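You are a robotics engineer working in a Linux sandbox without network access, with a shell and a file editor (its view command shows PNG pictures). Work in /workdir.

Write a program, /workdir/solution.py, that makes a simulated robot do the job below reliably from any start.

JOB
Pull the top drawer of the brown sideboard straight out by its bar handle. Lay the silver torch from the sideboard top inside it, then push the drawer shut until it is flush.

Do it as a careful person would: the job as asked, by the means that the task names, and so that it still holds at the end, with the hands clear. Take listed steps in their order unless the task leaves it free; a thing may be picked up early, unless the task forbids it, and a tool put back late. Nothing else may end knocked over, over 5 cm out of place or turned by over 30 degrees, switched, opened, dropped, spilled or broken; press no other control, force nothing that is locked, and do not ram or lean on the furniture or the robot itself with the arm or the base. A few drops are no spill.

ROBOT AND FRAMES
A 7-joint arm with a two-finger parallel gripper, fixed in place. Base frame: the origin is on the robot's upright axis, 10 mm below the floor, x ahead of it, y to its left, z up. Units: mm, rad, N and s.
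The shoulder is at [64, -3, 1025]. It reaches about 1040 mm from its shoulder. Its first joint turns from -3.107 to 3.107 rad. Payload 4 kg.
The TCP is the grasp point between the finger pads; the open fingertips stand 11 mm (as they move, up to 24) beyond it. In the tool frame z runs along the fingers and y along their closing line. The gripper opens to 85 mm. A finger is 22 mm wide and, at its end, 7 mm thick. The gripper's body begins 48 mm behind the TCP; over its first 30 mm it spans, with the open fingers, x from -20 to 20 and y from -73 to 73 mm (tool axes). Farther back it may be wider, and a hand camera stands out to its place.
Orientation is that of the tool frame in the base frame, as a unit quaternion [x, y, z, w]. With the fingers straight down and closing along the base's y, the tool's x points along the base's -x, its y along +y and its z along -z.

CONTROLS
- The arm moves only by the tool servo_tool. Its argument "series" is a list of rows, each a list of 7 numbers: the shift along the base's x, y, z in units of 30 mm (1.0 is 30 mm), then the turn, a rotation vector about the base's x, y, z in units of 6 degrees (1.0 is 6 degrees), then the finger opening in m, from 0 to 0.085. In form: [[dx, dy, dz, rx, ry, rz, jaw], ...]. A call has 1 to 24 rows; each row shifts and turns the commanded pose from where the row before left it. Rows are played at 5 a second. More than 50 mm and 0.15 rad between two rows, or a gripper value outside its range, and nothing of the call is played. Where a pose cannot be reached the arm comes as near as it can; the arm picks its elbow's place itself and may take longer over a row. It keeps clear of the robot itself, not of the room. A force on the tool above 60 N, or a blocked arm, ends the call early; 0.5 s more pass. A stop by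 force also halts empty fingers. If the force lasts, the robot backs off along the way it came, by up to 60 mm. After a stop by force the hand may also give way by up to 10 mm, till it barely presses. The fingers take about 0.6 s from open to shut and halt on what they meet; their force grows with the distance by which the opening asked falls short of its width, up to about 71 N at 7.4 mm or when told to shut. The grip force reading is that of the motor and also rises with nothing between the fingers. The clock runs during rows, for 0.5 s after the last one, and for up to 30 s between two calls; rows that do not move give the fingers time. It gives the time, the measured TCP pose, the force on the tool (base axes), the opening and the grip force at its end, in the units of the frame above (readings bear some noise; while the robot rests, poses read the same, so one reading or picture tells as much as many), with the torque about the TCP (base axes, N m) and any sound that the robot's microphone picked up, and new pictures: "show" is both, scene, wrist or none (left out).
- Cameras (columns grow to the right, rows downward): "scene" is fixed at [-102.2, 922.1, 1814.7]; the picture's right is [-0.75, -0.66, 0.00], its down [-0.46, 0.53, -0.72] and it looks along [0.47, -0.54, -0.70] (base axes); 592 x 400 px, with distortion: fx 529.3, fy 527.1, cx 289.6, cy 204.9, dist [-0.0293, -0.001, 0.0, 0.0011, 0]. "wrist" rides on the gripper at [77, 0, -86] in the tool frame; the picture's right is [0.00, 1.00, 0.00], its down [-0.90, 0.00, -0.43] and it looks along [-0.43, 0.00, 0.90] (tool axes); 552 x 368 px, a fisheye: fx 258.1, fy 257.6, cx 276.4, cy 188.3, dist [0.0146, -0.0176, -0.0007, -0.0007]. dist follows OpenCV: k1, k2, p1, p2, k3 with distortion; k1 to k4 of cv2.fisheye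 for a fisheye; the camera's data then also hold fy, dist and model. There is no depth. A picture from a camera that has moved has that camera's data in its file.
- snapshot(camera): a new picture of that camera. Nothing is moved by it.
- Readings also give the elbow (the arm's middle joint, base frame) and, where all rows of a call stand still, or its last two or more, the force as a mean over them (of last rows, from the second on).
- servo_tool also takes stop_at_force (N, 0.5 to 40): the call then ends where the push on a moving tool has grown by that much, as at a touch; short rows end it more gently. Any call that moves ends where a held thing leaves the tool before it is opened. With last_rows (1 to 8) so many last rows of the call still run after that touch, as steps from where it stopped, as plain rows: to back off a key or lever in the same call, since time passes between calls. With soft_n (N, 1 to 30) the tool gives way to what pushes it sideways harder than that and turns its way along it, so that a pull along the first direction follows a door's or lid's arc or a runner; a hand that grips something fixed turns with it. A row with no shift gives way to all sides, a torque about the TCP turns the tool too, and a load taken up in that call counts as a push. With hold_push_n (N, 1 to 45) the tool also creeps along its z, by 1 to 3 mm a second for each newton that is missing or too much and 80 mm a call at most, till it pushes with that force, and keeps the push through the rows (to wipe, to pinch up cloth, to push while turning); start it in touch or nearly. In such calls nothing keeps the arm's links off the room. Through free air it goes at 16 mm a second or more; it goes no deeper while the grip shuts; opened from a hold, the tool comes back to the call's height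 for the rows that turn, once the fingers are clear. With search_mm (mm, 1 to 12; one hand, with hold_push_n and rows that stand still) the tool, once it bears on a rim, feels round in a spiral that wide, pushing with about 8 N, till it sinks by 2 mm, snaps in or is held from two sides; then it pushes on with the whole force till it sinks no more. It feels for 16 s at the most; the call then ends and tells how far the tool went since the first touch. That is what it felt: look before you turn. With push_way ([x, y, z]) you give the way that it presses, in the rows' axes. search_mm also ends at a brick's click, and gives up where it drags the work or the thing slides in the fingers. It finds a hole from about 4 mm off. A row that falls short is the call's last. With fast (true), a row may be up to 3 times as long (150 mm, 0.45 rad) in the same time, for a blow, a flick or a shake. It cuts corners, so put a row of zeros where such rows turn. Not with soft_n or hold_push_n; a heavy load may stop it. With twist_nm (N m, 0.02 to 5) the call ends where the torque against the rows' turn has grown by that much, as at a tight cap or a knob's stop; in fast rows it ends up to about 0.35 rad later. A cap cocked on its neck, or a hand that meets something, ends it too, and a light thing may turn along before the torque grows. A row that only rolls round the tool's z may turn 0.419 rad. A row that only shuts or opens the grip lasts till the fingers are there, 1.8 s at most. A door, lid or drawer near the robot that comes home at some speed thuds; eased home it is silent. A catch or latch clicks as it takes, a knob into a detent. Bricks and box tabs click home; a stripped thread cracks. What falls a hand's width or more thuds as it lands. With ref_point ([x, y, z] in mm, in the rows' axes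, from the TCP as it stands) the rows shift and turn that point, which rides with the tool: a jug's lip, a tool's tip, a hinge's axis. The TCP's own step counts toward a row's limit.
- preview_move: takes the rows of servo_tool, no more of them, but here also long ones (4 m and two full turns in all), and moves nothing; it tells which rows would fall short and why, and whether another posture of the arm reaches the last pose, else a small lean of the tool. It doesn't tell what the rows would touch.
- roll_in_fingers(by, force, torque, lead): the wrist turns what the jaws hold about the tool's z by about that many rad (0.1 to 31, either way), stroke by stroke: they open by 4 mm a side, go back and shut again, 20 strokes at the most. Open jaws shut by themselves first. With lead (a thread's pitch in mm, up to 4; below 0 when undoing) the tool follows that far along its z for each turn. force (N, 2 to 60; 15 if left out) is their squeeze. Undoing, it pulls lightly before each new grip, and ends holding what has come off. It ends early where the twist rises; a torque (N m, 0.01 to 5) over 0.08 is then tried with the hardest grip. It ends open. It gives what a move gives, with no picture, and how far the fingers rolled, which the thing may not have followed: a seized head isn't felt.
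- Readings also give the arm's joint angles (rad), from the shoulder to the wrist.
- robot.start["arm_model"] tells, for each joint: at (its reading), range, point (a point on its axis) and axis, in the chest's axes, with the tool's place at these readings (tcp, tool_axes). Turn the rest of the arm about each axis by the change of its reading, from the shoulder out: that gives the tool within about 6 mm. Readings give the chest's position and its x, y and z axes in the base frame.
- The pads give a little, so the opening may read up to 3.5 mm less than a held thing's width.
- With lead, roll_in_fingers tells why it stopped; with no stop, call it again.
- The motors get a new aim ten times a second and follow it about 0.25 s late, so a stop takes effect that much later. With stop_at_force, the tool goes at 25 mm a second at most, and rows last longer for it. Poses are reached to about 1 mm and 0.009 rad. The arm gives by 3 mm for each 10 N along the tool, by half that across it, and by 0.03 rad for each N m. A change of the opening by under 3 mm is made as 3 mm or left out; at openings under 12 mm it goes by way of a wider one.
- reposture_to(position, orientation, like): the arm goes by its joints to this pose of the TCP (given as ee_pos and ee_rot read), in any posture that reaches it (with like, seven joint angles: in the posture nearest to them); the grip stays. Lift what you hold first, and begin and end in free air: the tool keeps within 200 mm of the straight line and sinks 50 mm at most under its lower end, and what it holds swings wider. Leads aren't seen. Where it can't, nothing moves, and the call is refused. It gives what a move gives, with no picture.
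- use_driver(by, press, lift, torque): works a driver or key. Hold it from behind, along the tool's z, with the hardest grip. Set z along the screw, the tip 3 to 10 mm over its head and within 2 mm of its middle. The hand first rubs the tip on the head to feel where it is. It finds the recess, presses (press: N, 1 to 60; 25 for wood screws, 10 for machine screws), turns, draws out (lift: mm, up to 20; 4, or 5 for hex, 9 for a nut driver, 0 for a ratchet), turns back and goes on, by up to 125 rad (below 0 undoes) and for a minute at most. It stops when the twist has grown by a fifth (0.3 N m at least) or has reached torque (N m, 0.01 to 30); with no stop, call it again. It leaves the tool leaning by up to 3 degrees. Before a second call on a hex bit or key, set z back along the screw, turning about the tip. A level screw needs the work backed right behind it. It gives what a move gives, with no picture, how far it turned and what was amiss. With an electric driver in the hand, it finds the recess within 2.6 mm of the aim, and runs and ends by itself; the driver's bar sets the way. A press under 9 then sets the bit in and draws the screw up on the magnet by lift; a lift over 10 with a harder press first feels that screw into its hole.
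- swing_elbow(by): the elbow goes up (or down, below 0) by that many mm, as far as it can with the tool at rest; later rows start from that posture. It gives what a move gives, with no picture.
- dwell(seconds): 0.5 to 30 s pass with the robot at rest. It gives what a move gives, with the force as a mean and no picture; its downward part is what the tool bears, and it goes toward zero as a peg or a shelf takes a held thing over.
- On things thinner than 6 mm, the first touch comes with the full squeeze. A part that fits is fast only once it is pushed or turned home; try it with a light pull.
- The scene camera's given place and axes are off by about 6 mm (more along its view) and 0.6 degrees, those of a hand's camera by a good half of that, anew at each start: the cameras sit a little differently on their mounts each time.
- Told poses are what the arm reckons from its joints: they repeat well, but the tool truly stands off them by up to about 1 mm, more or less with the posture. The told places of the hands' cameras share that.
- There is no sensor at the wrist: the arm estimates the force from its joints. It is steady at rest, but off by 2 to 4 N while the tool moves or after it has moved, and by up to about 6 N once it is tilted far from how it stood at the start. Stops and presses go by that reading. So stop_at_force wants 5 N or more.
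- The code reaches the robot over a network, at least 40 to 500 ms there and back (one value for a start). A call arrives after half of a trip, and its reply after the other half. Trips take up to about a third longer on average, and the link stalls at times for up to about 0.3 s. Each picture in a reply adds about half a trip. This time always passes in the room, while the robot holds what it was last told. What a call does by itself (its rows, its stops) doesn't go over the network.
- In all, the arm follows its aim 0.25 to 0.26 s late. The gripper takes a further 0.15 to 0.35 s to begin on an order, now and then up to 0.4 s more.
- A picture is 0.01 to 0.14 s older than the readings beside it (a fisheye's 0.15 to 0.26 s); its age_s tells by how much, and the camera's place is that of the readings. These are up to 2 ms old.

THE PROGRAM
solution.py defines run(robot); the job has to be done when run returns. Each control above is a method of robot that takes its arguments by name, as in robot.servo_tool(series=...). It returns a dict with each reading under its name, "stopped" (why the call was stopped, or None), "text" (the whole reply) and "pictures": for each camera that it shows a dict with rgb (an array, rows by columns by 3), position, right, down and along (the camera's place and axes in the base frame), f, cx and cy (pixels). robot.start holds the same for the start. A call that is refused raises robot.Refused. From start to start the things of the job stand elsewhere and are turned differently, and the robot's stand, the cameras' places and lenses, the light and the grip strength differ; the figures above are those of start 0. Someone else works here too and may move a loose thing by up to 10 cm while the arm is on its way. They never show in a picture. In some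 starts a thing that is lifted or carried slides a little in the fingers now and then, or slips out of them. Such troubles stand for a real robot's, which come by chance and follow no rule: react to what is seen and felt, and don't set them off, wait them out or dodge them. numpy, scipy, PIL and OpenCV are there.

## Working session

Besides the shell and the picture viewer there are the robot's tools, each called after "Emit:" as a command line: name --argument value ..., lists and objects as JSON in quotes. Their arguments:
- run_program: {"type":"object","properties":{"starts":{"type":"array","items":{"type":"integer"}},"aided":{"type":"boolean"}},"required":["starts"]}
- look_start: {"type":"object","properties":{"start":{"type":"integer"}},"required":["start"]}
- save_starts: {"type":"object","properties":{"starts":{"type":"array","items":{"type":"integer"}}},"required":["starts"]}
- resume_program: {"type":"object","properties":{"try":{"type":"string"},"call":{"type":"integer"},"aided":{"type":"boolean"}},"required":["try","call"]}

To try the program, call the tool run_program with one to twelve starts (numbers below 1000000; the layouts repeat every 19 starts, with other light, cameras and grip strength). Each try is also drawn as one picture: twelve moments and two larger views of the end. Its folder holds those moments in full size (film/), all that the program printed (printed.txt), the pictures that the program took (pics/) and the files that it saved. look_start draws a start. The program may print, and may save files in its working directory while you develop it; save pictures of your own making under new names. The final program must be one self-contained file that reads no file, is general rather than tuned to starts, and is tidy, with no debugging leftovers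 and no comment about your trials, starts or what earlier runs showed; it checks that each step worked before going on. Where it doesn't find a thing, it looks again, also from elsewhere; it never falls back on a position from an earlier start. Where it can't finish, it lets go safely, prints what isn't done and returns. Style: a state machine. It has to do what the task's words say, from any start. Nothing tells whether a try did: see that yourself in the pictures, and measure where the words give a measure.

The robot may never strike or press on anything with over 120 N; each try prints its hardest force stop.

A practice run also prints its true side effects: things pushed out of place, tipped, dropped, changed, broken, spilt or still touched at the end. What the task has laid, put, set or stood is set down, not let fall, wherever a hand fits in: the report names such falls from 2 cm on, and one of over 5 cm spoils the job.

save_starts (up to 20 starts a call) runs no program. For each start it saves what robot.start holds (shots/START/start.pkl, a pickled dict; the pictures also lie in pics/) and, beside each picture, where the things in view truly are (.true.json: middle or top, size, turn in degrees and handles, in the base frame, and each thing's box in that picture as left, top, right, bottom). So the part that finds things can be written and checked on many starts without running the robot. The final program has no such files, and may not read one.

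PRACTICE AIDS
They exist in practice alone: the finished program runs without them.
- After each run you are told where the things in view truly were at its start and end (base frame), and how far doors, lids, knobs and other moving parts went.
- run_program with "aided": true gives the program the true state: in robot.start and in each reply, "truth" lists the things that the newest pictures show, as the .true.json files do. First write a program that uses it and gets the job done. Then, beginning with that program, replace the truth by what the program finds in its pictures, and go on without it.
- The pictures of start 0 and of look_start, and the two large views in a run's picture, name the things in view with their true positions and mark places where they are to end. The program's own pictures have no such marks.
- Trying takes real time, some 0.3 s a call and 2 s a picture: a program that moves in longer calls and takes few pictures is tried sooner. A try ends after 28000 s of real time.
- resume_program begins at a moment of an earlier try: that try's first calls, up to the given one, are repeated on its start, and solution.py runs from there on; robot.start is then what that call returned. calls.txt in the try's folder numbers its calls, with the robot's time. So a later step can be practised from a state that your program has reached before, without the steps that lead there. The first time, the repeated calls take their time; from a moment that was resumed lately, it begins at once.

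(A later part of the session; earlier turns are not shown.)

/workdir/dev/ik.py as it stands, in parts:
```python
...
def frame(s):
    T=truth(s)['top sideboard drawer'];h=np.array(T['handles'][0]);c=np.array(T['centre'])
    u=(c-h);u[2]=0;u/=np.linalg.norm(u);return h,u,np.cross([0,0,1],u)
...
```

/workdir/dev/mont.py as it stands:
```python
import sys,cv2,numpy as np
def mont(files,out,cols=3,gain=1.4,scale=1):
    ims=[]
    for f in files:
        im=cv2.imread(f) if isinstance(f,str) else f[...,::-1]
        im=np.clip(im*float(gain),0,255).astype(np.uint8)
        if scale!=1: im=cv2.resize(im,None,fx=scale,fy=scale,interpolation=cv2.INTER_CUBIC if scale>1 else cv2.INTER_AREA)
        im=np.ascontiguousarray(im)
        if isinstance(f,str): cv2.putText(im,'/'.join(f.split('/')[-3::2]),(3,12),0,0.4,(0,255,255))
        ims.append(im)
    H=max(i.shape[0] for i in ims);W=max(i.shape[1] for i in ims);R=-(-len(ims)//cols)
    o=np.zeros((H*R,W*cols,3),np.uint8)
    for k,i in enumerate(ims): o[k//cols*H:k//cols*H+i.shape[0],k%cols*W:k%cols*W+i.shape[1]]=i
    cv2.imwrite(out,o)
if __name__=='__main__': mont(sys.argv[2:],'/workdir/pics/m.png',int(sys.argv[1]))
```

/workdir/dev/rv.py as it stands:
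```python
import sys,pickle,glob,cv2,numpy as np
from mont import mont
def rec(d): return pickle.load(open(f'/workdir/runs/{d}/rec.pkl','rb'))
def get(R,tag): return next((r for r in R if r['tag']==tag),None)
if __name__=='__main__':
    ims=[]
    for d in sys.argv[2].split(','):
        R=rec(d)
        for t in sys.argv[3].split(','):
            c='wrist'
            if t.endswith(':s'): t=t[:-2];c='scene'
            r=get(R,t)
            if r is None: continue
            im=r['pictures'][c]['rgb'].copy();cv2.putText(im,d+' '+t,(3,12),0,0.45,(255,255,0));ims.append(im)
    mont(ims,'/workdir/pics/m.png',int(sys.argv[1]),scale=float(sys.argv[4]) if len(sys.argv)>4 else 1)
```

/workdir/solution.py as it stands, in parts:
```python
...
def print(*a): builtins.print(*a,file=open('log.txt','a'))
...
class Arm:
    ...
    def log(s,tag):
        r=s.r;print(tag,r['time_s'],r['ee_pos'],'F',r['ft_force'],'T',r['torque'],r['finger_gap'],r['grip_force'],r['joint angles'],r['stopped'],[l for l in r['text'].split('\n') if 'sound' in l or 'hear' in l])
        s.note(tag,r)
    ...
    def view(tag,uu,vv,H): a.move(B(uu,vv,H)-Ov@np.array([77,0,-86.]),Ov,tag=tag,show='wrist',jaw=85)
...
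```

Emit:
run_program --starts '[7,8,9,10,11,12,13,14,15,16,17,18]' --aided true

```text
start 7: the program ran to its end; ended at 73 s after 31 calls; force stops 0; side effects: none; picture: runs/006_start7/film.png
truly, at the start (base frame, mm): top sideboard drawer middle [641.0, 601.0, 638.0], slid to 0.0 (shut 0.0, open 308.0); torch middle [574.0, 132.0, 830.0], turned 94.0 degrees
truly, at the end (base frame, mm): top sideboard drawer middle [641.0, 601.0, 638.0], slid to 0.0 (shut 0.0, open 308.0); tumbler middle [625.0, 479.0, 853.0], turned -84.0 degrees; water bottle middle [660.0, 623.0, 914.0], turned -84.0 degrees
truly, parts that move: top sideboard drawer slides from 0 (shut) to 308 (open) mm: 0 at the start, 0 to 288 on the way, 0 at the end; middle sideboard drawer slides from 0 (shut) to 308 (open) mm: 0 at the start, 0 to 0 on the way, 0 at the end

start 8: the program ran to its end; ended at 78 s after 30 calls; force stops 0; side effects: none; picture: runs/006_start8/film.png
truly, at the start (base frame, mm): top sideboard drawer middle [772.0, 404.0, 623.0], slid to 0.0 (shut 0.0, open 308.0); torch middle [805.0, -43.0, 815.0], turned -9.0 degrees
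truly, at the end (base frame, mm): top sideboard drawer middle [772.0, 404.0, 623.0], slid to -0.0 (shut 0.0, open 308.0); torch middle [805.0, -43.0, 815.0], turned -9.0 degrees; tumbler middle [736.0, 286.0, 838.0], turned -94.0 degrees; water bottle middle [795.0, 422.0, 899.0], turned -94.0 degrees
truly, parts that move: top sideboard drawer slides from 0 (shut) to 308 (open) mm: 0 at the start, 0 to 290.6 on the way, -0 at the end; middle sideboard drawer slides from 0 (shut) to 308 (open) mm: 0 at the start, 0 to 0 on the way, 0 at the end

start 9: the program ran to its end; ended at 79 s after 30 calls; force stops 0; side effects: none; picture: runs/006_start9/film.png
truly, at the start (base frame, mm): top sideboard drawer middle [818.0, 395.0, 632.0], slid to 0.0 (shut 0.0, open 308.0); torch middle [880.0, -4.0, 823.0], turned -11.0 degrees; usb stick middle [754.0, 40.0, 805.0], turned -26.0 degrees; tumbler middle [777.0, 279.0, 847.0], turned -96.0 degrees
truly, at the end (base frame, mm): top sideboard drawer middle [818.0, 395.0, 632.0], slid to 0.0 (shut 0.0, open 308.0); torch middle [880.0, -4.0, 823.0], turned -11.0 degrees; tumbler middle [777.0, 279.0, 847.0], turned -96.0 degrees; water bottle middle [842.0, 413.0, 907.0], turned -96.0 degrees
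truly, parts that move: top sideboard drawer slides from 0 (shut) to 308 (open) mm: 0 at the start, 0 to 287.9 on the way, 0 at the end; middle sideboard drawer slides from 0 (shut) to 308 (open) mm: 0 at the start, 0 to 0 on the way, 0 at the end

start 10: the program ran to its end; ended at 78 s after 30 calls; force stops 0; side effects: none; picture: runs/006_start10/film.png
truly, at the start (base frame, mm): top sideboard drawer middle [817.0, 360.0, 639.0], slid to 0.0 (shut 0.0, open 308.0); torch middle [803.0, -177.0, 830.0], turned 85.0 degrees; pen middle [697.0, -153.0, 813.0], turned -67.0 degrees; usb stick middle [701.0, -33.0, 812.0], turned -27.0 degrees; paper cup middle [800.0, 36.0, 864.0], turned -97.0 degrees
truly, at the end (base frame, mm): top sideboard drawer middle [817.0, 360.0, 639.0], slid to -0.0 (shut 0.0, open 308.0); torch middle [803.0, -177.0, 830.0], turned 85.0 degrees; tumbler middle [775.0, 245.0, 854.0], turned -97.0 degrees; water bottle middle [841.0, 378.0, 914.0], turned -97.0 degrees
truly, parts that move: top sideboard drawer slides from 0 (shut) to 308 (open) mm: 0 at the start, 0 to 290.5 on the way, -0 at the end; middle sideboard drawer slides from 0 (shut) to 308 (open) mm: 0 at the start, 0 to 0 on the way, 0 at the end

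start 11: the program ran to its end; ended at 75 s after 30 calls; force stops 0; side effects: none; picture: runs/006_start11/film.png
truly, at the start (base frame, mm): top sideboard drawer middle [707.0, 538.0, 631.0], slid to 0.0 (shut 0.0, open 308.0); torch middle [751.0, 100.0, 823.0], turned -78.0 degrees; usb stick middle [638.0, 171.0, 805.0], turned -15.0 degrees; pen middle [659.0, 52.0, 806.0], turned -55.0 degrees; paper cup middle [721.0, 258.0, 857.0], turned -85.0 degrees
truly, at the end (base frame, mm): top sideboard drawer middle [707.0, 538.0, 631.0], slid to 0.0 (shut 0.0, open 308.0); torch middle [751.0, 100.0, 823.0], turned -78.0 degrees; tumbler middle [690.0, 416.0, 847.0], turned -85.0 degrees; water bottle middle [727.0, 560.0, 907.0], turned -85.0 degrees
truly, parts that move: top sideboard drawer slides from 0 (shut) to 308 (open) mm: 0 at the start, 0 to 289.4 on the way, 0 at the end; middle sideboard drawer slides from 0 (shut) to 308 (open) mm: 0 at the start, 0 to 0 on the way, 0 at the end

start 12: the program ran to its end; ended at 76 s after 30 calls; force stops 0; side effects: none; picture: runs/006_start12/film.png
truly, at the start (base frame, mm): top sideboard drawer middle [795.0, 458.0, 622.0], slid to 0.0 (shut 0.0, open 308.0); torch middle [667.0, 128.0, 813.0], turned -82.0 degrees
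truly, at the end (base frame, mm): top sideboard drawer middle [795.0, 458.0, 622.0], slid to 0.0 (shut 0.0, open 308.0); torch middle [667.0, 128.0, 813.0], turned -82.0 degrees; tumbler middle [762.0, 339.0, 837.0], turned -92.0 degrees; water bottle middle [817.0, 477.0, 897.0], turned -92.0 degrees
truly, parts that move: top sideboard drawer slides from 0 (shut) to 308 (open) mm: 0 at the start, 0 to 289 on the way, 0 at the end; middle sideboard drawer slides from 0 (shut) to 308 (open) mm: 0 at the start, 0 to 0 on the way, 0 at the end

start 13: the program ran to its end; ended at 81 s after 30 calls; force stops 0; side effects: none; picture: runs/006_start13/film.png
truly, at the start (base frame, mm): top sideboard drawer middle [740.0, 495.0, 640.0], slid to 0.0 (shut 0.0, open 308.0); torch middle [817.0, 2.0, 832.0], turned -105.0 degrees; usb stick middle [691.0, 170.0, 814.0], turned -17.0 degrees; pen middle [708.0, 51.0, 814.0], turned -57.0 degrees; paper cup middle [776.0, 255.0, 866.0], turned -87.0 degrees; tumbler middle [719.0, 374.0, 855.0], turned -87.0 degrees
truly, at the end (base frame, mm): top sideboard drawer middle [740.0, 495.0, 640.0], slid to 0.0 (shut 0.0, open 308.0); torch middle [817.0, 2.0, 832.0], turned -105.0 degrees; tumbler middle [719.0, 374.0, 855.0], turned -87.0 degrees; water bottle middle [760.0, 517.0, 916.0], turned -87.0 degrees
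truly, parts that move: top sideboard drawer slides from 0 (shut) to 308 (open) mm: 0 at the start, 0 to 288.3 on the way, 0 at the end; middle sideboard drawer slides from 0 (shut) to 308 (open) mm: 0 at the start, 0 to 0 on the way, 0 at the end

start 14: the program ran to its end; ended at 79 s after 32 calls; force stops 0; side effects: none; picture: runs/006_start14/film.png
truly, at the start (base frame, mm): top sideboard drawer middle [690.0, 567.0, 626.0], slid to 0.0 (shut 0.0, open 308.0); torch middle [805.0, 50.0, 817.0], turned -80.0 degrees
truly, at the end (base frame, mm): top sideboard drawer middle [690.0, 567.0, 626.0], slid to 0.0 (shut 0.0, open 308.0); torch middle [805.0, 50.0, 817.0], turned -80.0 degrees; tumbler middle [675.0, 444.0, 841.0], turned -84.0 degrees; water bottle middle [709.0, 589.0, 902.0], turned -84.0 degrees
truly, parts that move: top sideboard drawer slides from 0 (shut) to 308 (open) mm: 0 at the start, 0 to 285.8 on the way, 0 at the end; middle sideboard drawer slides from 0 (shut) to 308 (open) mm: 0 at the start, 0 to 0 on the way, 0 at the end

start 15: the program ran to its end; ended at 73 s after 30 calls; force stops 0; side effects: none; picture: runs/006_start15/film.png
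truly, at the start (base frame, mm): top sideboard drawer middle [799.0, 430.0, 631.0], slid to 0.0 (shut 0.0, open 308.0); torch middle [783.0, 39.0, 823.0], turned -12.0 degrees; usb stick middle [657.0, 84.0, 805.0], turned -27.0 degrees
truly, at the end (base frame, mm): top sideboard drawer middle [799.0, 430.0, 631.0], slid to -0.0 (shut 0.0, open 308.0); torch middle [783.0, 39.0, 823.0], turned -12.0 degrees; tumbler middle [757.0, 314.0, 846.0], turned -97.0 degrees; water bottle middle [823.0, 447.0, 907.0], turned -97.0 degrees
truly, parts that move: top sideboard drawer slides from 0 (shut) to 308 (open) mm: 0 at the start, 0 to 287.3 on the way, -0 at the end; middle sideboard drawer slides from 0 (shut) to 308 (open) mm: 0 at the start, 0 to 0 on the way, 0 at the end

start 16: the program ran to its end; ended at 86 s after 32 calls; force stops 0; side effects: none; picture: runs/006_start16/film.png
truly, at the start (base frame, mm): top sideboard drawer middle [684.0, 557.0, 623.0], slid to 0.0 (shut 0.0, open 308.0); torch middle [824.0, 178.0, 814.0], turned 0.0 degrees
truly, at the end (base frame, mm): top sideboard drawer middle [684.0, 557.0, 623.0], slid to 0.0 (shut 0.0, open 308.0); torch middle [824.0, 178.0, 814.0], turned 0.0 degrees; tumbler middle [667.0, 435.0, 838.0], turned -85.0 degrees; water bottle middle [704.0, 579.0, 898.0], turned -85.0 degrees
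truly, parts that move: top sideboard drawer slides from 0 (shut) to 308 (open) mm: 0 at the start, 0 to 285.5 on the way, 0 at the end; middle sideboard drawer slides from 0 (shut) to 308 (open) mm: 0 at the start, 0 to 0 on the way, 0 at the end

start 17: the program ran to its end; ended at 86 s after 31 calls; force stops 0; side effects: none; picture: runs/006_start17/film.png
truly, at the start (base frame, mm): top sideboard drawer middle [821.0, 428.0, 637.0], slid to 0.0 (shut 0.0, open 308.0); torch middle [799.0, 38.0, 828.0], turned -11.0 degrees; usb stick middle [673.0, 81.0, 810.0], turned -26.0 degrees
truly, at the end (base frame, mm): top sideboard drawer middle [821.0, 428.0, 637.0], slid to 0.0 (shut 0.0, open 308.0); torch middle [799.0, 38.0, 828.0], turned -11.0 degrees; tumbler middle [781.0, 312.0, 852.0], turned -96.0 degrees; water bottle middle [845.0, 446.0, 912.0], turned -96.0 degrees
truly, parts that move: top sideboard drawer slides from 0 (shut) to 308 (open) mm: 0 at the start, 0 to 288.3 on the way, 0 at the end; middle sideboard drawer slides from 0 (shut) to 308 (open) mm: 0 at the start, 0 to 0 on the way, 0 at the end

start 18: the program ran to its end; ended at 78 s after 31 calls; force stops 0; side effects: none; picture: runs/006_start18/film.png
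truly, at the start (base frame, mm): top sideboard drawer middle [708.0, 469.0, 632.0], slid to 0.0 (shut 0.0, open 308.0); torch middle [721.0, 79.0, 823.0], turned -5.0 degrees
truly, at the end (base frame, mm): top sideboard drawer middle [708.0, 469.0, 632.0], slid to -0.0 (shut 0.0, open 308.0); torch middle [721.0, 79.0, 823.0], turned -5.0 degrees; tumbler middle [679.0, 349.0, 847.0], turned -90.0 degrees; water bottle middle [730.0, 489.0, 907.0], turned -90.0 degrees
truly, parts that move: top sideboard drawer slides from 0 (shut) to 308 (open) mm: 0 at the start, 0 to 285.5 on the way, -0 at the end; middle sideboard drawer slides from 0 (shut) to 308 (open) mm: 0 at the start, 0 to 0 on the way, 0 at the end
```

```bash
cd /workdir; for s in 7 8 9 10 11 12 13 14 15 16 17 18; do echo -n "$s: "; grep '^gripbar\|^pull\|^push' runs/006_start$s/log.txt | sed 's/T \[[^]]*\]//; s/\[[-0-9., ]*\] \(None\|stopped\)/\1/' | awk '{printf "%s x=%s F=%s g=%s %s| ", substr($1,1,5),$3,$7,$11,($12=="None"?"":$17 $18 $19)}' | tr -d '[,'; echo; done; cd dev; python3 rv.py 4 006_start9,006_start13,006_start17 survey,look1,look2,pre
```

```text
7: gripb x=467.3 F=-1.3 g=85.8 | pull x=450.5 F=20.3 g=85.7 | pull x=180.6 F=17.8 g=85.3 | push x=430.7 F=-17.5 g=85.5 | push x=442.4 F=-19.8 g=85.8 | push x=468.1 F=-1.4 g=85.4 forceonthe| 
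8: gripb x=598.2 F=-2.2 g=24.6 | pull x=570.5 F=3.9 g=24.9 | pull x=308.2 F=1.4 g=24.6 | push x=571.9 F=-6.9 g=24.8 | push x=603.6 F=-19.7 g=24.8 | 
9: gripb x=645.6 F=-1.5 g=43.9 | pull x=620.5 F=10.7 g=43.4 | pull x=359.0 F=7.2 g=43.4 | push x=615.9 F=-9.7 g=44.0 | push x=645.3 F=-4.0 g=44.0 forceonthe| 
10: gripb x=645.1 F=2.3 g=80.5 | pull x=616.8 F=4.0 g=80.8 | pull x=356.3 F=4.5 g=81.2 | push x=619.1 F=1.7 g=80.6 | push x=646.0 F=0.5 g=80.2 forceonthe| 
11: gripb x=534.0 F=-1.8 g=76.3 | pull x=507.7 F=4.6 g=75.1 | pull x=245.6 F=3.1 g=76.1 | push x=506.9 F=-3.5 g=75.7 | push x=534.0 F=-2.8 g=75.7 forceonthe| 
12: gripb x=621.8 F=-3.0 g=76.9 | pull x=596.8 F=9.7 g=77.1 | pull x=332.5 F=8.1 g=76.7 | push x=592.1 F=-8.8 g=76.4 | push x=621.9 F=-2.5 g=76.8 forceonthe| 
13: gripb x=566.1 F=-0.4 g=81.1 | pull x=545.7 F=16.6 g=80.7 | pull x=277.4 F=14.8 g=80.6 | push x=533.3 F=-14.9 g=80.3 | push x=566.0 F=-27.1 g=80.5 | 
14: gripb x=517.0 F=2.5 g=36.9 | pull x=510.2 F=36.4 g=36.5 | pull x=232.2 F=33.1 g=36.6 | push x=460.7 F=0.1 g=36.8 armwasblocked| push x=472.9 F=-31.3 g=36.6 | push x=487.9 F=-31.6 g=37.1 | push x=518.7 F=-2.4 g=36.6 forceonthe| 
15: gripb x=627.3 F=2.7 g=34.2 | pull x=601.8 F=12.0 g=33.7 | pull x=341.1 F=12.4 g=34.2 | push x=598.2 F=-7.6 g=34.1 | push x=627.5 F=0.0 g=33.5 forceonthe| 
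16: gripb x=511.1 F=-3.6 g=73.7 | pull x=503.4 F=31.7 g=73.6 | pull x=226.1 F=30.2 g=73.7 | push x=452.9 F=-3.9 g=74.4 armwasblocked| push x=466.4 F=-34.3 g=74.1 | push x=484.3 F=-35.4 g=73.7 | push x=511.1 F=-5.3 g=73.6 forceonthe| 
17: gripb x=648.3 F=-2.7 g=31.4 | pull x=628.0 F=15.4 g=30.2 | pull x=361.1 F=13.7 g=30.4 | push x=610.5 F=-15.1 g=30.9 | push x=623.2 F=-16.8 g=30.5 | push x=648.4 F=-0.7 g=31.1 forceonthe| 
18: gripb x=533.6 F=-0.5 g=64.5 | pull x=520.4 F=22.8 g=64.6 | pull x=247.5 F=24.8 g=64.9 | push x=489.1 F=-23.5 g=64.2 | push x=508.3 F=-26.1 g=64.9 | push x=534.0 F=-1.5 g=64.5 forceonthe| 
```

View /workdir/pics/m.png

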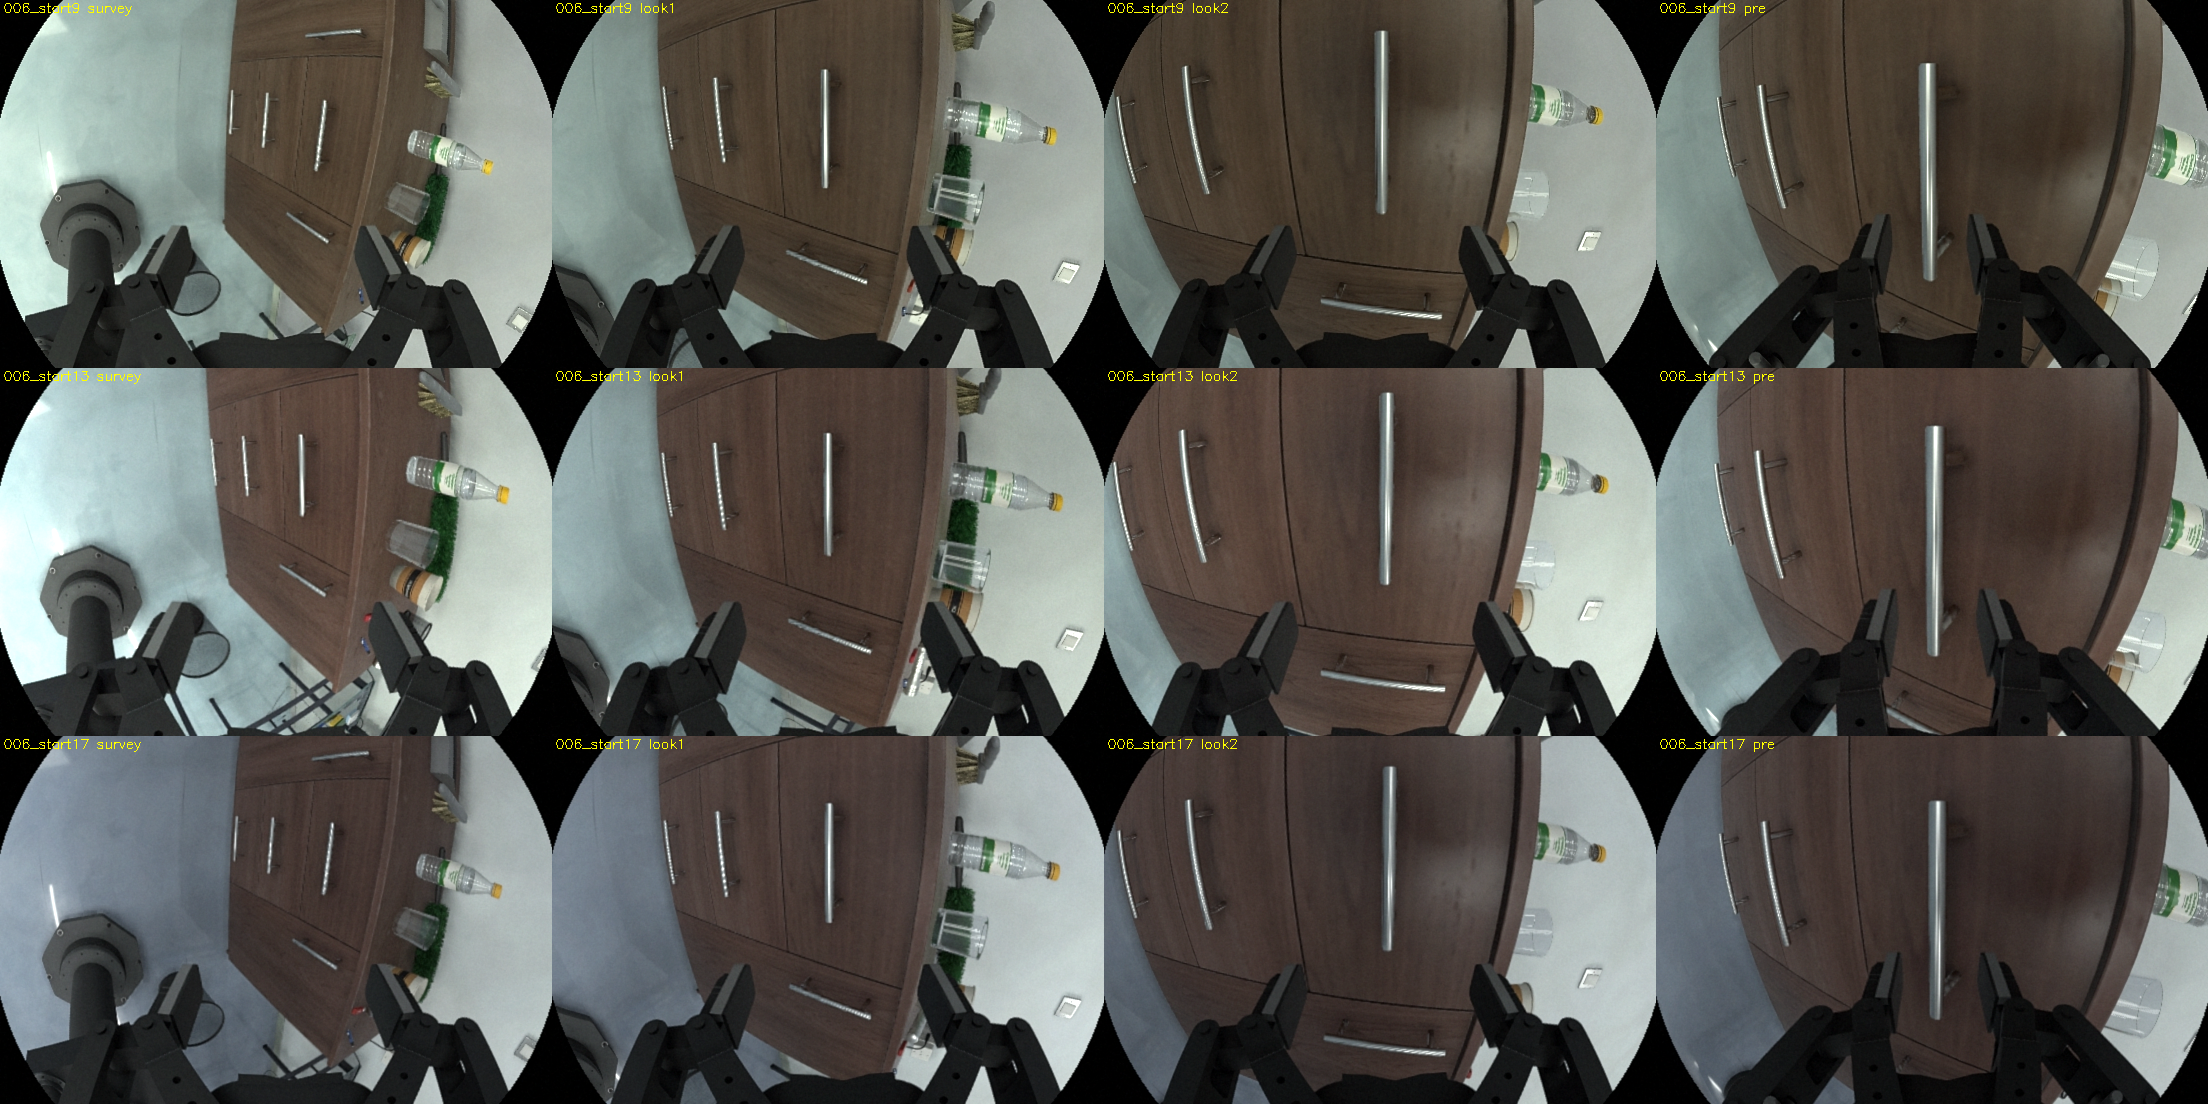

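```bash
cd /workdir/dev; cat > vis1.py <<'E'
import cv2, numpy as np
from scipy.optimize import least_squares
UP=np.array([0,0,1.])
def unit(v):
    v=np.asarray(v,float);return v/np.linalg.norm(v,axis=-1,keepdims=True)
def heading(a): return np.array([np.cos(a),np.sin(a),0.])
class View:
    def __init__(self,picture):
        self.rgb=np.asarray(picture['rgb']);self.eye=np.array(picture['position'],float)
        self.axes=np.array([picture['right'],picture['down'],picture['along']],float)
        self.K=np.array([[picture['f'],0,picture['cx']],[0,picture.get('fy',picture['f']),picture['cy']],[0,0,1.]])
        self.dist=np.array(picture['dist'],float)
    def project(self,points):
        c=(np.asarray(points,float)-self.eye)@self.axes.T
        r=np.maximum(np.hypot(c[...,0],c[...,1]),1e-9);t=np.arctan2(r,c[...,2])
        g=t*np.polyval([*self.dist[::-1],1],t*t)/r
        return c[...,:2]*g[...,None]*self.K.diagonal()[:2]+self.K[:2,2]
    def rays(self,px):
        flat=cv2.fisheye.undistortPoints(np.asarray(px,float).reshape(-1,1,2),self.K,self.dist).reshape(-1,2)
        return unit(np.c_[flat,np.ones(len(flat))]@self.axes)
def bright_rods(view,dbg=None):
    rgb=cv2.GaussianBlur(view.rgb.astype(np.float32),(0,0),0.8)+4
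    cool=(rgb[...,1]+rgb[...,2])/2;red=np.log(rgb[...,0]/cool)
    ground=cv2.morphologyEx(cv2.GaussianBlur(cool,(0,0),1),cv2.MORPH_OPEN,cv2.getStructuringElement(cv2.MORPH_ELLIPSE,(27,27)))
    mask=((cool>1.55*ground)&(cool>ground+22)).astype(np.uint8)
    if dbg is not None: dbg.append(mask)
    n,lab,stats,_=cv2.connectedComponentsWithStats(mask)
    rods=[]
    for i in range(1,n):
        if stats[i,4]<40: continue
        blob=(lab==i).astype(np.uint8)
        ring=(cv2.dilate(blob,np.ones((11,11)))>0)&(cv2.dilate(blob,np.ones((5,5)))==0)
        if np.median(red[ring])<np.median(red[blob>0])+0.08: continue
        px=np.argwhere(blob)[:,::-1];d=view.rays(px)
        if not np.isfinite(d).all(): continue
        mid,along,normal=np.linalg.svd(d,full_matrices=False)[2]
        mid=mid*np.sign(mid@d[0])
        s=np.arctan2(d@along,d@mid);lo,hi=s.min(),s.max();w=np.sqrt(12)*np.std(d@normal)
        if hi-lo<0.1 or hi-lo<7*w: continue
        rods.append(np.array([np.cos(a)*mid+np.sin(a)*along for a in(lo,hi)]))
    return rods
def meet(e1,d1,e2,d2):
    t=np.linalg.lstsq(np.c_[d1,-d2],e2-e1,rcond=None)[0]
    a,b=e1+t[0]*d1,e2+t[1]*d2
    return (a+b)/2,(np.linalg.norm(a-b) if t.min()>50 else np.inf)
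def level_bars(v1,v2):
    out=[]
    R2=bright_rods(v2)
    for r1 in bright_rods(v1):
        for r2 in R2:
            for r in (r2,r2[::-1]):
                (p,g1),(q,g2)=meet(v1.eye,r1[0],v2.eye,r[0]),meet(v1.eye,r1[1],v2.eye,r[1])
                if max(g1,g2)<14 and abs(p[2]-q[2])<15 and abs(np.linalg.norm(p-q)-170)<22: out.append((p,q))
    return out
def match(view,ends,tol):
    want=unit(ends-view.eye);best=None
    for r in bright_rods(view):
        for c in (r,r[::-1]):
            e=(np.linalg.norm(c-want,axis=1)*np.linalg.norm(ends-view.eye,axis=1)).max()
            if e<tol: tol,best=e,c
    return best
def ends_of(x): return x[:3]+np.outer([-.5,.5],heading(x[3]+np.pi/2))*x[4]
def fit(sights,x0,wa=.25):
    def res(x):
        E=ends_of(x);o=[]
        for eye,rays in sights:
            n=unit(np.cross(*rays));d=unit(E-eye)
            w=1/(1+0.008*np.linalg.norm(E-eye,axis=1))*np.linalg.norm(E-eye,axis=1)
            o+=[w*(d@n),wa*w*np.sum(d*np.cross(n,rays),1)]
        return np.concatenate(o)
    r=least_squares(res,x0,x_scale=[1,1,1,.01,1]);return r.x,np.abs(r.fun).max()
E
cat > t3.py <<'E'
from vis1 import *
from rv import *
from ik import frame
np.set_printoptions(precision=1,suppress=True,linewidth=200)
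D={s:('005_start%d' if s<7 else '006_start%d')%s for s in range(19)}
if __name__=='__main__':
  for s in range(19):
    R=rec(D[s]);h,u,v=frame(s);V={t:View(get(R,t)['pictures']['wrist']) for t in('survey','look1','look2','pre')}
    B=level_bars(V['survey'],V['look1']);F=np.array([u,v,UP])
    print(s,[len(bright_rods(x)) for x in V.values()],[F@((p+q)/2-h) for p,q in B],end=' ')
    x=np.r_[h,np.arctan2(u[1],u[0]),170]
    S={t:(w.eye,match(w,ends_of(x),25)) for t,w in V.items()}
    for ts in (('survey','look1','pre'),('survey','look1','look2','pre')):
        y,e=fit([S[t] for t in ts if S[t][1] is not None],x)
        print('|',F@(y[:3]-h),round(np.degrees(y[3]-x[3]),2),round(y[4]),round(e,1),end='')
    print([t for t in S if S[t][1] is None])
E
python3 t3.py
```

```text
0 [4, 4, 3, 2] [array([  -3.7,   -6.6, -231.7]), array([-1.2, -6.7,  0.9])] | [-0.3 -7.5 -0.2] 0.67 174 0.1| [-0.8 -7.1  0.1] 0.73 174 0.1[]
1 [3, 4, 3, 2] [array([-1.2,  3.1,  3.5]), array([  -1.3,    5.2, -232. ])] | [0.1 0.5 2.2] 0.06 170 0.2| [-0.6  0.4  2.7] 0.11 170 0.2[]
2 [4, 4, 3, 2] [array([-0.4, -2.8,  1. ])] | [ 1.5 -6.6 -1.1] 0.6 174 0.2| [-0.1 -5.9 -0.1] 0.65 173 0.2[]
3 [3, 4, 4, 2] [array([-3.6, -4.5, -0.2]), array([  -9.5,   -2.3, -218.9])] | [-2.7 -3.7 -1.1] -0.08 163 0.2| [-3.4 -4.  -0.6] -0.02 163 0.2[]
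4 [4, 4, 4, 2] [array([ -20.1,    8.4, -219.9]), array([-9.9,  4. , -1.7])] | [-9.3  2.8 -2. ] -0.24 166 0.1| [-5.3  1.3 -4.8] -0.26 169 0.2[]
5 [4, 3, 3, 2] [array([  -7.9,   -2.6, -228.4]), array([-4. , -4.5,  2.8])] | [-4.7 -4.3  3.7] 0.37 170 0.2| [-2.9 -4.7  2.5] 0.41 171 0.2[]
6 [3, 3, 4, 3] [array([-11.9,   0.4,   2.7]), array([ -19. ,    2.3, -222.4])] | [-12.1  -0.5   3.2] 0.06 168 0.2| [-6.8 -2.6 -0.7] 0.06 173 0.5[]
7 [3, 4, 4, 2] [array([-2.2,  5. , -0. ]), array([  -1.8,    6.6, -239.9])] | [-1.5  2.2 -0.9] -0.21 174 0.3| [-2.   2.5 -0.6] -0.25 174 0.3[]
8 [4, 4, 4, 2] [array([  -2.5,   -0.8, -233.3]), array([-2. , -1. ,  1.7])] | [-0.1 -3.4 -0.4] 0.76 173 0.2| [-0.8 -2.8  0. ] 0.8 173 0.2[]
9 [5, 4, 3, 2] [array([-10.6,  -1. ,   2.2])] | [-11.2   1.1   3.3] 0.32 161 0.2| [-5.  -1.4 -0.8] 0.32 166 0.4[]
10 [5, 4, 4, 3] [array([-6.5,  1.4, -2.1])] | [-10.3   0.6   1.4] 0.2 167 0.4| [-4.7 -1.4 -2.3] 0.1 172 0.4[]
11 [3, 4, 3, 2] [array([-0.8,  4.3, -1.7]), array([   1.1,    5. , -241.8])] | [-0.2  2.1 -3.2] 0.22 176 0.3| [-1.4  2.9 -2.3] 0.29 174 0.3[]
12 [4, 3, 4, 3] [array([-5.8,  2.9,  0.1])] | [-6.2  0.8  0.3] -0.12 173 0.2| [-4.1  0.3 -1.2] -0.09 175 0.2[]
13 [3, 4, 4, 3] [array([0.5, 0.2, 1.6]), array([   1.8,    2.7, -240.9])] | [-0.1 -1.9  2. ] -0.19 176 0.3| [-0.7 -1.5  2.4] -0.18 176 0.2[]
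14 [3, 3, 3, 2] [array([ 0. , -2.7,  3.5]), array([   2.7,   -1.5, -236.7])] | [ 1.3 -4.4  1.7] -0.11 175 0.3| [-0.8 -3.6  3.3] 0.02 173 0.3[]
15 [4, 3, 3, 3] [array([ -19.4,   -0.8, -223.3]), array([-8.8, -3.3, -1.3])] | [-10.8  -3.    0.9] 0.69 169 0.3| [-5.6 -5.1 -2.7] 0.74 173 0.3[]
16 [3, 4, 3, 3] [array([-1.6, -1.5,  2.9]), array([  -2.6,   -1.3, -233.9])] | [-1.9 -3.3  2.9] 0.76 174 0.2| [-1.3 -3.2  2.5] 0.76 175 0.3[]
17 [5, 4, 4, 2] [array([-4.3,  1.2,  7.1])] | [-1.5 -0.8  4.9] -0.13 167 0.1| [-1.5 -1.2  4.9] -0.06 167 0.1[]
18 [3, 3, 3, 2] [array([  -3.1,   -4.3, -231.7]), array([-1.4, -4.4,  3.1])] | [-2.5 -3.4  4.5] 0.52 170 0.3| [-1.8 -3.8  4. ] 0.59 171 0.3[]
```

```bash
cd /workdir/dev; cat > t4.py <<'E'
from t3 import *
ims=[]
for s in (4,6,9,10,15,13):
    R=rec(D[s]);h,u,v=frame(s)
    for t in ('survey','look1','pre'):
        w=View(get(R,t)['pictures']['wrist']);dbg=[];bright_rods(w,dbg)
        S,T=np.meshgrid(np.arange(-110,110,.33),np.arange(-22,22,.33));n=unit(np.cross(v,h-w.eye))
        uv=w.project(h+S[...,None]*v+T[...,None]*n).astype(np.float32)
        im=cv2.remap(w.rgb,uv[...,0],uv[...,1],cv2.INTER_LINEAR);m=cv2.remap(dbg[0]*255,uv[...,0],uv[...,1],cv2.INTER_LINEAR)
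        im[cv2.Canny((m>127).astype(np.uint8)*255,50,100)>0]=(0,160,0);im[66,::4]=(255,0,0)
        ims.append(im)
mont(ims,'/workdir/pics/m.png',3,1.5)
E
python3 t4.py
```

```text
(no output)
```

View /workdir/pics/m.png

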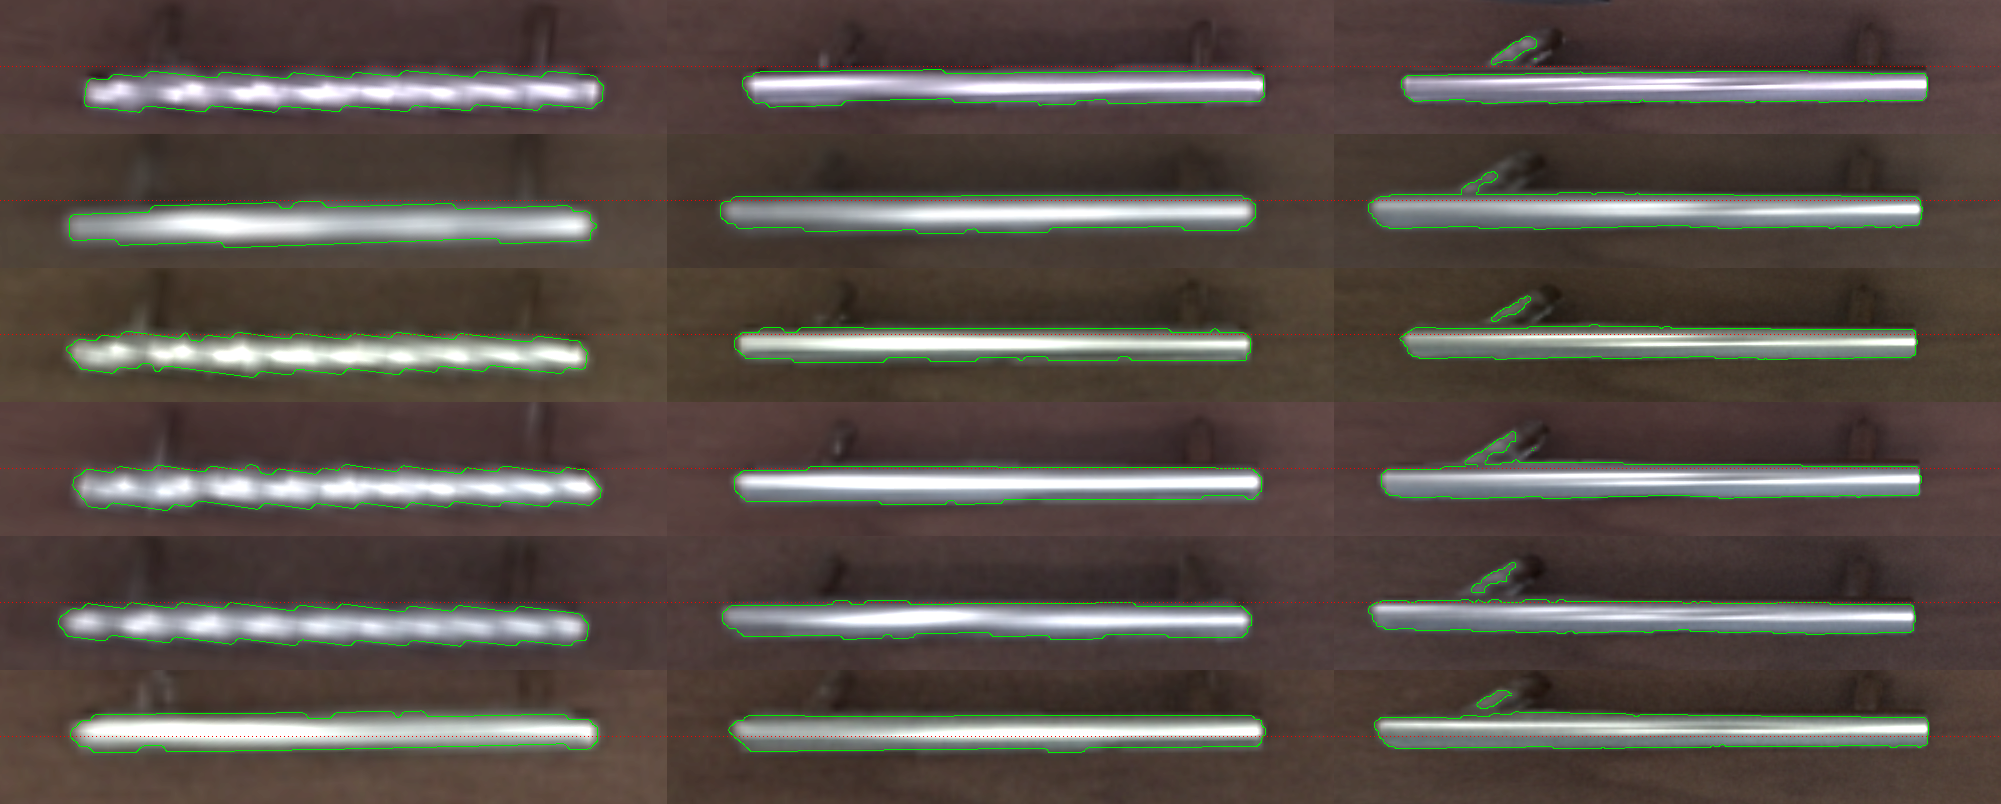

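```bash
cd /workdir/dev; cat > t5.py <<'E'
from t3 import *
from scipy.spatial.transform import Rotation as Rot
import sys
def joint(sights,x0s,wa=.4,cal=True):
    nb=len(x0s)
    def res(x):
        o=[x[:3]/3.5*.3,x[3:6]/.006*.3,[(x[8]-.5)/.5*.3]]
        Q=Rot.from_rotvec(x[3:6]).as_matrix()
        for k,w,rays in sights:
            eye=w.eye+x[:3]@w.axes;rays=rays@w.axes.T@Q.T@w.axes
            E=ends_of(np.r_[x[9+3*k:12+3*k],x[6],x[7]]);a=unit(E[1]-E[0])
            n=unit(np.cross(*rays));dist=np.linalg.norm(E-eye,axis=1);d=(E-eye)/dist[:,None]
            g=1/np.hypot(1,dist/250)
            o+=[g*dist*(d@n),wa*g*(dist*np.sum(d*np.cross(n,rays),1)+np.array([-1,1])*(6*np.abs(d@a)+x[8]*dist/258))]
        return np.concatenate(o)
    x=np.r_[np.zeros(6),x0s[0][3],172,.5,np.concatenate([y[:3] for y in x0s])]
    r=least_squares(res,x,x_scale=np.r_[1,1,1,.003,.003,.003,.01,np.ones(2+3*nb)],loss='soft_l1',f_scale=.5);return r.x,np.abs(r.fun[7:]).max()
if __name__=='__main__':
  errs=[]
  for s in range(19):
    R=rec(D[s]);h,u,v=frame(s);V={t:View(get(R,t)['pictures']['wrist']) for t in sys.argv[1].split(',')};F=np.array([u,v,UP])
    xs=[np.r_[h-236*k*UP,np.arctan2(u[1],u[0]),172] for k in(0,1)]
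    S=[(k,w,m) for k,x in enumerate(xs) for w in V.values() if (m:=match(w,ends_of(x),22)) is not None]
    y,e=joint(S,xs);errs.append(F@(y[9:12]-h))
    print(s,len(S),'err',F@(y[9:12]-h),F@(y[12:15]-y[9:12]),round(np.degrees(y[6]-xs[0][3]),2),y[7:9],round(e,1),'mount',y[:3],np.degrees(y[3:6]))
  print(np.mean(errs,0),np.std(errs,0))
E
python3 t5.py start,survey,look1,look2,pre
```

```text
0 10 err [-1.1  0.8  0.2] [  -0.3    0.2 -235.8] 0.24 [168.6  -0.5] 1.0 mount [ 0.2 -3.7 -1.5] [ 0.3 -0.1  0.1]
1 9 err [-0.6  1.6  2. ] [   0.5    0.5 -237.5] -0.11 [165.6   0.4] 0.5 mount [-0.5 -1.3 -0.2] [-0.3 -0.1  0.1]
2 10 err [-1.4 -0.  -0.7] [  -0.7    0.6 -236.1] 0.02 [167.8  -0.1] 0.7 mount [-0.1 -4.2 -2.1] [-0.2 -0.2  0.1]
3 10 err [-2.8 -1.6  1.7] [  -0.5    1.  -234.9] -0.14 [165.6   0.2] 0.3 mount [  3.4   1.3 -11.8] [-0.1 -0.2 -0.1]
4 10 err [-1.1 -1.3  1.5] [   0.3    0.1 -236. ] 0.04 [165.8   0.3] 0.3 mount [6.7 1.4 1.2] [-0.4  0.2 -0.1]
5 10 err [-1.4 -1.4  2.7] [  -0.1    0.2 -236.8] 0.23 [166.9   0.1] 0.4 mount [ 0.1 -1.   0.2] [0.2 0.1 0.2]
6 10 err [-1.9 -2.9  3.9] [   0.     0.3 -236.7] -0.37 [166.4   0.3] 0.9 mount [ 4.4 -0.1  5.2] [-0.1  0.3  0.4]
7 10 err [-2.1  0.8 -0.7] [  -0.7   -0.1 -236.9] 0.18 [167.6   0.1] 0.5 mount [-0.4  0.6  3.9] [-0.3  0.1 -0.3]
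8 10 err [-1.4 -0.8  0.5] [  -0.5   -0.2 -235. ] 0.25 [166.2   0. ] 0.5 mount [0.8 0.3 1.3] [ 0.  -0.2  0.1]
9 10 err [-2.4 -0.6  1.3] [  -0.3    0.6 -235.8] 0.3 [167.  -0.] 0.8 mount [ 1.9  1.1 -5.1] [-0.1  0.2  0.1]
10 9 err [-3.1  3.1 -1.6] [  -0.9    1.6 -234.9] 0.24 [165.9   0.2] 0.9 mount [-0.  -5.3  1.4] [-0.4  0.3  0. ]
11 9 err [-2.7  3.1 -2.1] [  -1.2    1.1 -235.6] -0.02 [166.7   0.4] 1.3 mount [0.9 0.8 2.1] [-0.1 -0.3 -0. ]
12 10 err [-2.  -0.3  1.6] [  -0.5    0.7 -236.2] -0.28 [167.    0.2] 2.5 mount [ 3.  -0.1  5.9] [-0.2  0.1  0.1]
13 10 err [-1.6 -0.4 -0.2] [  -0.4    0.4 -235.3] 0.19 [167.2  -0.2] 0.6 mount [-3.  -1.6  7. ] [-0.2  0.1 -0.1]
14 10 err [-1.6 -0.7  3.2] [   0.2    0.6 -237. ] -0.08 [166.6   0.3] 0.6 mount [ 0.9 -1.   1.4] [ 0.  -0.3 -0.1]
15 9 err [-2.4 -0.8  1.5] [   0.1   -0.1 -236.5] 0.32 [166.6   0.3] 0.3 mount [ 3.9 -3.   1.9] [-0.1  0.2  0.4]
16 10 err [-1.2  0.3  1.4] [  -0.3    0.1 -236.3] 0.13 [166.5   0.1] 0.5 mount [-0.5 -1.7  4.4] [ 0.1 -0.1  0.2]
17 10 err [-1.9 -1.1  1.8] [   0.2    0.4 -236.1] -0.05 [165.9   0.2] 0.4 mount [-2.7  0.3 -3.1] [-0.3 -0.1 -0. ]
18 10 err [-2.4 -0.7  1.3] [   0.3    0.  -237.5] 0.23 [166.    0.4] 0.5 mount [-3.2  0.  -0.6] [0.2 0.1 0.3]
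[-1.8 -0.2  1. ] [0.6 1.5 1.5]
```

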